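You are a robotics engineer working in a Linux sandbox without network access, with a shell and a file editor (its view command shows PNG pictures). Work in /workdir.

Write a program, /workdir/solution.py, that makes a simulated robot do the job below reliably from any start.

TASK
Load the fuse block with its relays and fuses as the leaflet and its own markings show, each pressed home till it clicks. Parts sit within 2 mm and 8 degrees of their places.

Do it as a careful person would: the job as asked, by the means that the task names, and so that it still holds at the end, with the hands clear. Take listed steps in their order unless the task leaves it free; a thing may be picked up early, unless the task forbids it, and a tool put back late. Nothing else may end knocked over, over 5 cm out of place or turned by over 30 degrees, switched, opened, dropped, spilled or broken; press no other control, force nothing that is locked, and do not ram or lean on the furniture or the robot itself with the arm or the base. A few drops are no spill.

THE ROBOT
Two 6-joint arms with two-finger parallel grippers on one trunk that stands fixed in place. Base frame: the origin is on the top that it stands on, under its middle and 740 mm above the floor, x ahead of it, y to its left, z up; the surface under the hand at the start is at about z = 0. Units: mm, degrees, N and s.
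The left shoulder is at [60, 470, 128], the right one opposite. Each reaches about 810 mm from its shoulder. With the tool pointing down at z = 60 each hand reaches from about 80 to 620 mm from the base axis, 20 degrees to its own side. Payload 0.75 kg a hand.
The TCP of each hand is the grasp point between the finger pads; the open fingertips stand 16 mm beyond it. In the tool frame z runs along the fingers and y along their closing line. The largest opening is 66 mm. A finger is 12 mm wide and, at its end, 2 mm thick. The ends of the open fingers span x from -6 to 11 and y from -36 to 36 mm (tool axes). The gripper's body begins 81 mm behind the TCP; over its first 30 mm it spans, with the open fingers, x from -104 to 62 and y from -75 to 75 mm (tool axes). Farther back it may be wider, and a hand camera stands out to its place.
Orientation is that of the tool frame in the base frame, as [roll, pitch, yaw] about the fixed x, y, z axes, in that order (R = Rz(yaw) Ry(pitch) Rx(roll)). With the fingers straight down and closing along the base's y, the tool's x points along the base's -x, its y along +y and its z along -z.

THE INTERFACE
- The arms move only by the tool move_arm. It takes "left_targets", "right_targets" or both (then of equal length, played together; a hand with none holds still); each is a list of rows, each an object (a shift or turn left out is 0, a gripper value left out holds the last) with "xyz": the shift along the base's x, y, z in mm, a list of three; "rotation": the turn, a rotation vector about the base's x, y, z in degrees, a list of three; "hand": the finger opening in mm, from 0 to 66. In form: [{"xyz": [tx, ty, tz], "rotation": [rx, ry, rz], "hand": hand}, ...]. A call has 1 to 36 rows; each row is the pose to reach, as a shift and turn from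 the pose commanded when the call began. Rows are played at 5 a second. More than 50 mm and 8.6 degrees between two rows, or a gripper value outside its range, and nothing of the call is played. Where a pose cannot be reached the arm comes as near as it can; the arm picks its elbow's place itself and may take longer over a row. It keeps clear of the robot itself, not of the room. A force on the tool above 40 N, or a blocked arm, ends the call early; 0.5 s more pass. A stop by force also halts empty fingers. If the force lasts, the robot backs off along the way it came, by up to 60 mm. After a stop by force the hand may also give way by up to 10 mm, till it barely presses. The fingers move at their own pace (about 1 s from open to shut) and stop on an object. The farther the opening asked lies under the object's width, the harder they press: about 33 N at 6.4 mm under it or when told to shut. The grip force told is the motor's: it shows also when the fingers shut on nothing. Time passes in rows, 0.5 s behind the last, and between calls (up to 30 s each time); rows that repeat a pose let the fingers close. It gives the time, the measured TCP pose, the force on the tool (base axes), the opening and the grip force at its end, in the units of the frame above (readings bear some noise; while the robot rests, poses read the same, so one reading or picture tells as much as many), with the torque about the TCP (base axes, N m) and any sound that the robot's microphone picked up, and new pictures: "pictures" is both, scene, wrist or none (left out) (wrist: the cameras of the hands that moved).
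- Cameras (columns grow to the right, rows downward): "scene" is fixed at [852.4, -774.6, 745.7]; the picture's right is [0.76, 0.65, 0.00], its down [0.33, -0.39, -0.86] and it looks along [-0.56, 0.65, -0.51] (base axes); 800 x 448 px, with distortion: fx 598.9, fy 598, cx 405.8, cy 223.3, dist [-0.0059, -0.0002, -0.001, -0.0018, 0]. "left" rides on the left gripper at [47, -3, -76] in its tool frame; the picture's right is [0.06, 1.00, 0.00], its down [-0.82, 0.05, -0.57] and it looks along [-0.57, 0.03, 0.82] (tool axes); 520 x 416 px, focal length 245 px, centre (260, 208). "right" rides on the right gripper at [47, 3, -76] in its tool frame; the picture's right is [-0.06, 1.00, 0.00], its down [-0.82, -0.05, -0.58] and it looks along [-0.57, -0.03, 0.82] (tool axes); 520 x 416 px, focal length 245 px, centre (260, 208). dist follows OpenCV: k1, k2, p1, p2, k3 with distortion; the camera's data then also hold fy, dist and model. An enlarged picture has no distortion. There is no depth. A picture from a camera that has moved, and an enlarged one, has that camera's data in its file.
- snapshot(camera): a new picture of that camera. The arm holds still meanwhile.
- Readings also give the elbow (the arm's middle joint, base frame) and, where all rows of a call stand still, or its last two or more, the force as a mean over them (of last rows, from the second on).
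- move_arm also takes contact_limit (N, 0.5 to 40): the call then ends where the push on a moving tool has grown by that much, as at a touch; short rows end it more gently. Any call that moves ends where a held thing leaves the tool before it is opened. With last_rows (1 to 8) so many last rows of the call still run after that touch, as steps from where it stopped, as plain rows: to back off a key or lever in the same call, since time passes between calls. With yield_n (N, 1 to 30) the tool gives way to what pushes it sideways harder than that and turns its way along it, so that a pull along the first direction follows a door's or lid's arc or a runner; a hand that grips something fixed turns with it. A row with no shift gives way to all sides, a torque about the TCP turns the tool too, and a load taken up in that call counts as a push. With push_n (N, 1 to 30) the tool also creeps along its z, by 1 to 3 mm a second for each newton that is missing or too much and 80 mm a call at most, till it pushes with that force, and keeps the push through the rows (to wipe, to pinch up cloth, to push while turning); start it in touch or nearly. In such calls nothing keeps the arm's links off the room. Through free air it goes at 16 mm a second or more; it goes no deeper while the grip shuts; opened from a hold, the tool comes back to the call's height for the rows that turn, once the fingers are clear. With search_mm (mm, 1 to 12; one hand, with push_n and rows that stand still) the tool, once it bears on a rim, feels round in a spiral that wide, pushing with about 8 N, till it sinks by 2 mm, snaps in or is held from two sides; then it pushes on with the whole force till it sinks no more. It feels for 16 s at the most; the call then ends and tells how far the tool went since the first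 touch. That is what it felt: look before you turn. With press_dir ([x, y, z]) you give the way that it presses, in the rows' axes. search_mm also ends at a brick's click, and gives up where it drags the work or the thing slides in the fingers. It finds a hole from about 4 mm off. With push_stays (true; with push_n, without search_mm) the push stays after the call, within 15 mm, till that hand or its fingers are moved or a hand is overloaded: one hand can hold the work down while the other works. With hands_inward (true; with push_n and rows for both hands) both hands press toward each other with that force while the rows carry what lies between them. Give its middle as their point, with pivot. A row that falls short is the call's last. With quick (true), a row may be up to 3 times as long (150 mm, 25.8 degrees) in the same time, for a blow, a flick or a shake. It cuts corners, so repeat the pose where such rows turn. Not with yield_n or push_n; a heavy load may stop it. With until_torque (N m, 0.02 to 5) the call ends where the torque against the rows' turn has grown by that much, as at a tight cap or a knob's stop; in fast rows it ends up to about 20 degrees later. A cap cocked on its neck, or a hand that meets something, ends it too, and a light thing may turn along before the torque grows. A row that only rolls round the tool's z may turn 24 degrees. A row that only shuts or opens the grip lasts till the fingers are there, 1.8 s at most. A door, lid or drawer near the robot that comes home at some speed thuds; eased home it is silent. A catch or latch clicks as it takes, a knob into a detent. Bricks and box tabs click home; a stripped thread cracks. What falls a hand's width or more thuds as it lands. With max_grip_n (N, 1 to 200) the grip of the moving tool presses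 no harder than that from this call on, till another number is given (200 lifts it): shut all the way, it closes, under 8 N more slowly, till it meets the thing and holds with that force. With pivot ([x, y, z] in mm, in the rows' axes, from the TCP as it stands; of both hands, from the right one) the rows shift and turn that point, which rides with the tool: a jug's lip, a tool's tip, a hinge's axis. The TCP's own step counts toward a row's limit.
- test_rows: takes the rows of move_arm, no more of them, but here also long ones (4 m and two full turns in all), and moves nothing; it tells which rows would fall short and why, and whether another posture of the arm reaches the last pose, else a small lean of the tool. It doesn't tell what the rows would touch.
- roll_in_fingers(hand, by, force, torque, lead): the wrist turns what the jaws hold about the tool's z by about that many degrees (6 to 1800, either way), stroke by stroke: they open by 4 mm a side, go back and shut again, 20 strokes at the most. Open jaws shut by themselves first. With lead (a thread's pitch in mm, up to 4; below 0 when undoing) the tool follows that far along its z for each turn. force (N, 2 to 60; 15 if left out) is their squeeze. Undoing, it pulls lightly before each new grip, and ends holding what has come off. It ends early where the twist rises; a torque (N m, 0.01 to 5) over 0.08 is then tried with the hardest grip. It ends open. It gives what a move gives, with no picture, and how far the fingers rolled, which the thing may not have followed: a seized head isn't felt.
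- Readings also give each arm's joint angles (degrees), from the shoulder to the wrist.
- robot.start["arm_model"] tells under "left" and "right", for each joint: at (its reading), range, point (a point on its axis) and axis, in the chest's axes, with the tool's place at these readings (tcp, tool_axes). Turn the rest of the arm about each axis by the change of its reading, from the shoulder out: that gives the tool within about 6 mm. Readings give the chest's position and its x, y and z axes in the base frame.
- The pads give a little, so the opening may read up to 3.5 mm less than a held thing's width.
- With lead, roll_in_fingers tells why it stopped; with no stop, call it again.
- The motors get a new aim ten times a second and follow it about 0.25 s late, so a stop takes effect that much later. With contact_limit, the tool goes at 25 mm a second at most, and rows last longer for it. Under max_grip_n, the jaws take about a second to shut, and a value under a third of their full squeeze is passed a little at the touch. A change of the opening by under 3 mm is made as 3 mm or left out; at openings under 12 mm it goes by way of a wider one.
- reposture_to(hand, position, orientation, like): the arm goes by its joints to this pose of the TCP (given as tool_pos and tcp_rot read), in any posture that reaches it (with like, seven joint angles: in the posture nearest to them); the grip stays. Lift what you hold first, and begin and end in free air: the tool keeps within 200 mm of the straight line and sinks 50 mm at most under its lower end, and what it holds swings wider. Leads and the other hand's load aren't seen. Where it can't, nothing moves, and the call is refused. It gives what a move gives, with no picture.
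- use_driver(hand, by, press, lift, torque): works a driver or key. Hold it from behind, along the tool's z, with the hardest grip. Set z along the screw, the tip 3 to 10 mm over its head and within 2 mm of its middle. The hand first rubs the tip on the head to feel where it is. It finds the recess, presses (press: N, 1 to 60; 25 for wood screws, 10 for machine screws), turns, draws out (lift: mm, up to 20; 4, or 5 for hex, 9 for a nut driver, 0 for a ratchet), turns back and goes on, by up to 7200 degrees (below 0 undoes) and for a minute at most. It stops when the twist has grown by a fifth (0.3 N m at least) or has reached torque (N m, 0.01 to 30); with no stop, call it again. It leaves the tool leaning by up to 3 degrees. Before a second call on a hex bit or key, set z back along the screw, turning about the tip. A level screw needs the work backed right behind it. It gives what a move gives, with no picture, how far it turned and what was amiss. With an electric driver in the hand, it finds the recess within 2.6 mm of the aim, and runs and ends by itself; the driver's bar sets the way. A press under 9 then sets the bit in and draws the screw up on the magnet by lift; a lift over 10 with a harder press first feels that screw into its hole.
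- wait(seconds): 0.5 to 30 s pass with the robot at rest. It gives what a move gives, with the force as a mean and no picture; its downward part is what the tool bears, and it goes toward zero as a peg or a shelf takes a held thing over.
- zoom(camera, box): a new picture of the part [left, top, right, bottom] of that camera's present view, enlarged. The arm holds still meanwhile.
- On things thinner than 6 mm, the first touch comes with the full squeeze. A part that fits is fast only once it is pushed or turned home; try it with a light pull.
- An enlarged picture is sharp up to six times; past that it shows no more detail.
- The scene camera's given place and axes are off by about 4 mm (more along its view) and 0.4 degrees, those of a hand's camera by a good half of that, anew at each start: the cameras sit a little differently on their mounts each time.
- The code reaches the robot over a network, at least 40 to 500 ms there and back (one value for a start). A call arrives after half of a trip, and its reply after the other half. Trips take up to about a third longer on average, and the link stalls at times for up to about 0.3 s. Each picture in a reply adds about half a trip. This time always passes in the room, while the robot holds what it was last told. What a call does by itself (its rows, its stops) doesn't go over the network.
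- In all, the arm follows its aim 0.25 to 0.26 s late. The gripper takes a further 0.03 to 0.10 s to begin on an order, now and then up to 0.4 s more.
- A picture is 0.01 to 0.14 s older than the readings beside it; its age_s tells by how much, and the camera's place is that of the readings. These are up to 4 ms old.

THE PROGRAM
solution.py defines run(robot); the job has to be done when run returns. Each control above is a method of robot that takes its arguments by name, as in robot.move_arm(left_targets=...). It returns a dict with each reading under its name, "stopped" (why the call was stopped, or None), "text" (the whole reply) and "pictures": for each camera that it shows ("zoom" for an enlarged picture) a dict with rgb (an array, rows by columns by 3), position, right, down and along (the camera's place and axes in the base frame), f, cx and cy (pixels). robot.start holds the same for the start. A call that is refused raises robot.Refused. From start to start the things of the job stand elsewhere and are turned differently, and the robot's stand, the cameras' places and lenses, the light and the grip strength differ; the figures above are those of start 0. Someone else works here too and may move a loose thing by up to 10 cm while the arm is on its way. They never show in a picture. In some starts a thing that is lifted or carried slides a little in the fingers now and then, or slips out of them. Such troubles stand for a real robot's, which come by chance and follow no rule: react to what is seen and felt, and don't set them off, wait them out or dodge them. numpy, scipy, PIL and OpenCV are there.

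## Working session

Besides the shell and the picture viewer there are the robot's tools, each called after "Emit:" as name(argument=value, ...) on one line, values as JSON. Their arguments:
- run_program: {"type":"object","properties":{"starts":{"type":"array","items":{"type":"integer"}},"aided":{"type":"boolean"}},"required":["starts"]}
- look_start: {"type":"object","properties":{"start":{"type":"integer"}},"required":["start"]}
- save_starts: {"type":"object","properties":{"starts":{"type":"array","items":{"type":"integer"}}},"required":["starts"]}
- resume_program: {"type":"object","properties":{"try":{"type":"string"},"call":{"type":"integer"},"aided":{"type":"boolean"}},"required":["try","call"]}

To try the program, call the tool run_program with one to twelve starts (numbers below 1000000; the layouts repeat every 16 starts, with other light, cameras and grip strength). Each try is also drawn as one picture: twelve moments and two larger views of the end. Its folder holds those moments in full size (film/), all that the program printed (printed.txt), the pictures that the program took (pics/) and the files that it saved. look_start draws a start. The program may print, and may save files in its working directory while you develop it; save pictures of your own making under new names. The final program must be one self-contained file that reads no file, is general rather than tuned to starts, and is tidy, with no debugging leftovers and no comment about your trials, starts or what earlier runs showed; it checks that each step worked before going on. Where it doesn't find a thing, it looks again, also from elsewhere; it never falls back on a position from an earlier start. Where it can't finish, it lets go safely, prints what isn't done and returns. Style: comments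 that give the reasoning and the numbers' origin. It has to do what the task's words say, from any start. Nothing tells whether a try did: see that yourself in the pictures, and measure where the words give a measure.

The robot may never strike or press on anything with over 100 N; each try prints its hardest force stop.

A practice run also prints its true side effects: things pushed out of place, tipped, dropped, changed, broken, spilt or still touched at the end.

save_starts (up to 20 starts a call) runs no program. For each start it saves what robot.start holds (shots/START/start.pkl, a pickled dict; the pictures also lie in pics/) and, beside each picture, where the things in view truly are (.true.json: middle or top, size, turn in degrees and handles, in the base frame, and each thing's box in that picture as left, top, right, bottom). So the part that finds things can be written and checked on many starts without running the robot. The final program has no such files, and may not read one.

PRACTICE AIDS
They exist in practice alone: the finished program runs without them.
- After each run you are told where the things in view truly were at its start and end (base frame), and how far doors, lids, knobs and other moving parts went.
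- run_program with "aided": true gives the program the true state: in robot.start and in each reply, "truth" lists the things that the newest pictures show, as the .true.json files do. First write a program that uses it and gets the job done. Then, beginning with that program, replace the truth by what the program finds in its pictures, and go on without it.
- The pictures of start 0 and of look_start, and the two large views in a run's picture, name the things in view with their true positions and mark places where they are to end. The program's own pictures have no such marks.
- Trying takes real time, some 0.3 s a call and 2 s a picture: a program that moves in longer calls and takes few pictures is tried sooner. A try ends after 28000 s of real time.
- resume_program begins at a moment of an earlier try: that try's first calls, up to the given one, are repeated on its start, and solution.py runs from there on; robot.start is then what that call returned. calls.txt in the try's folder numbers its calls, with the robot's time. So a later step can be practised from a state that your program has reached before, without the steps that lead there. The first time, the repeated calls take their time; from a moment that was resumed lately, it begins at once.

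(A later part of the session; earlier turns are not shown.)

View /workdir/tmp/s128_end.png

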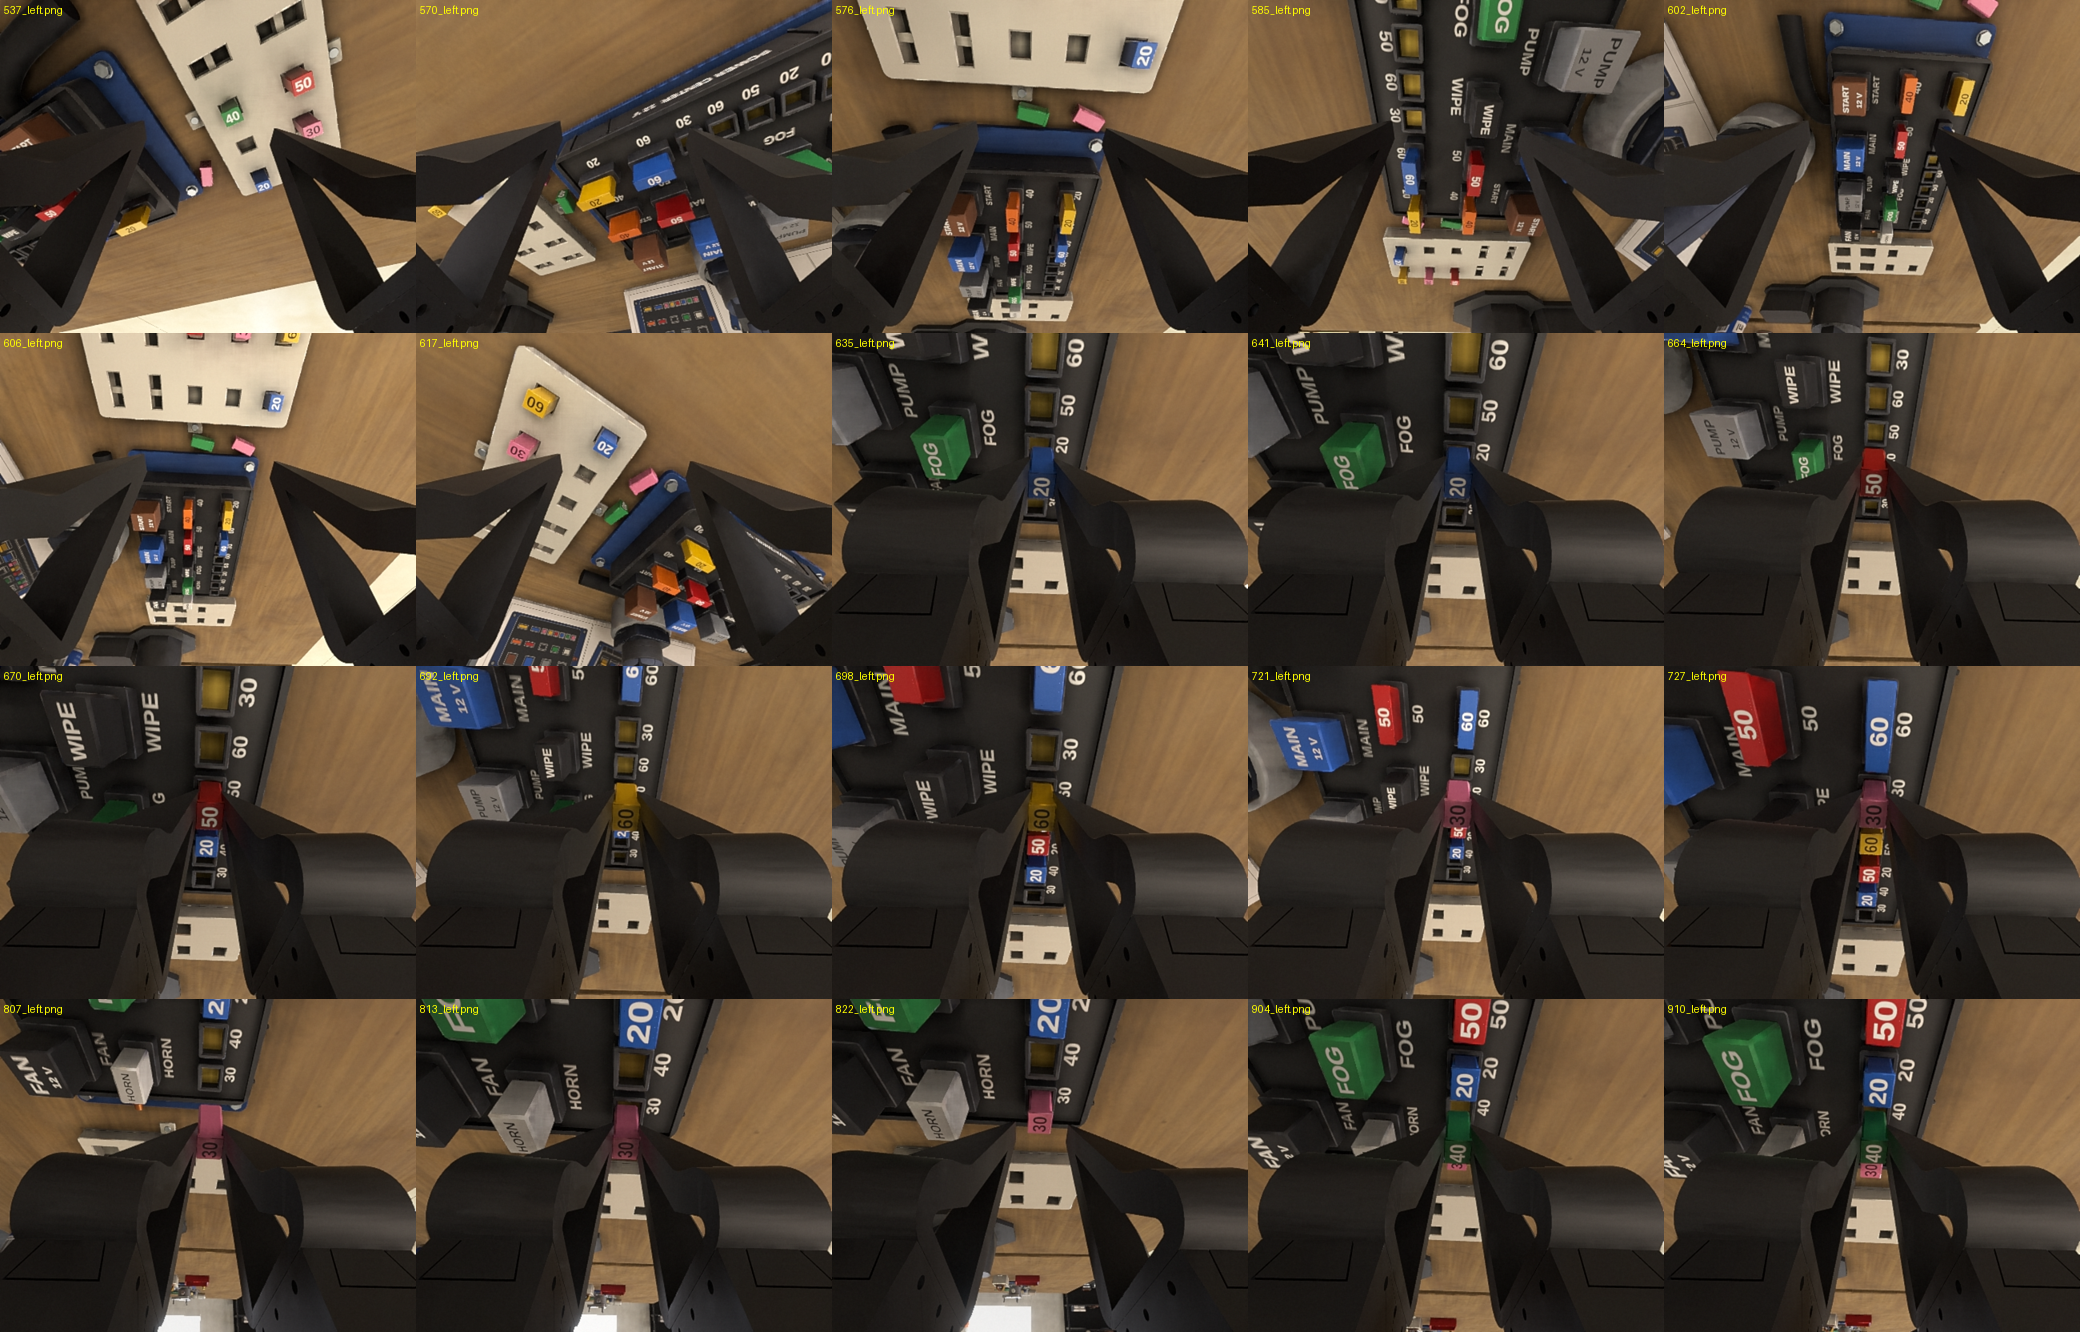

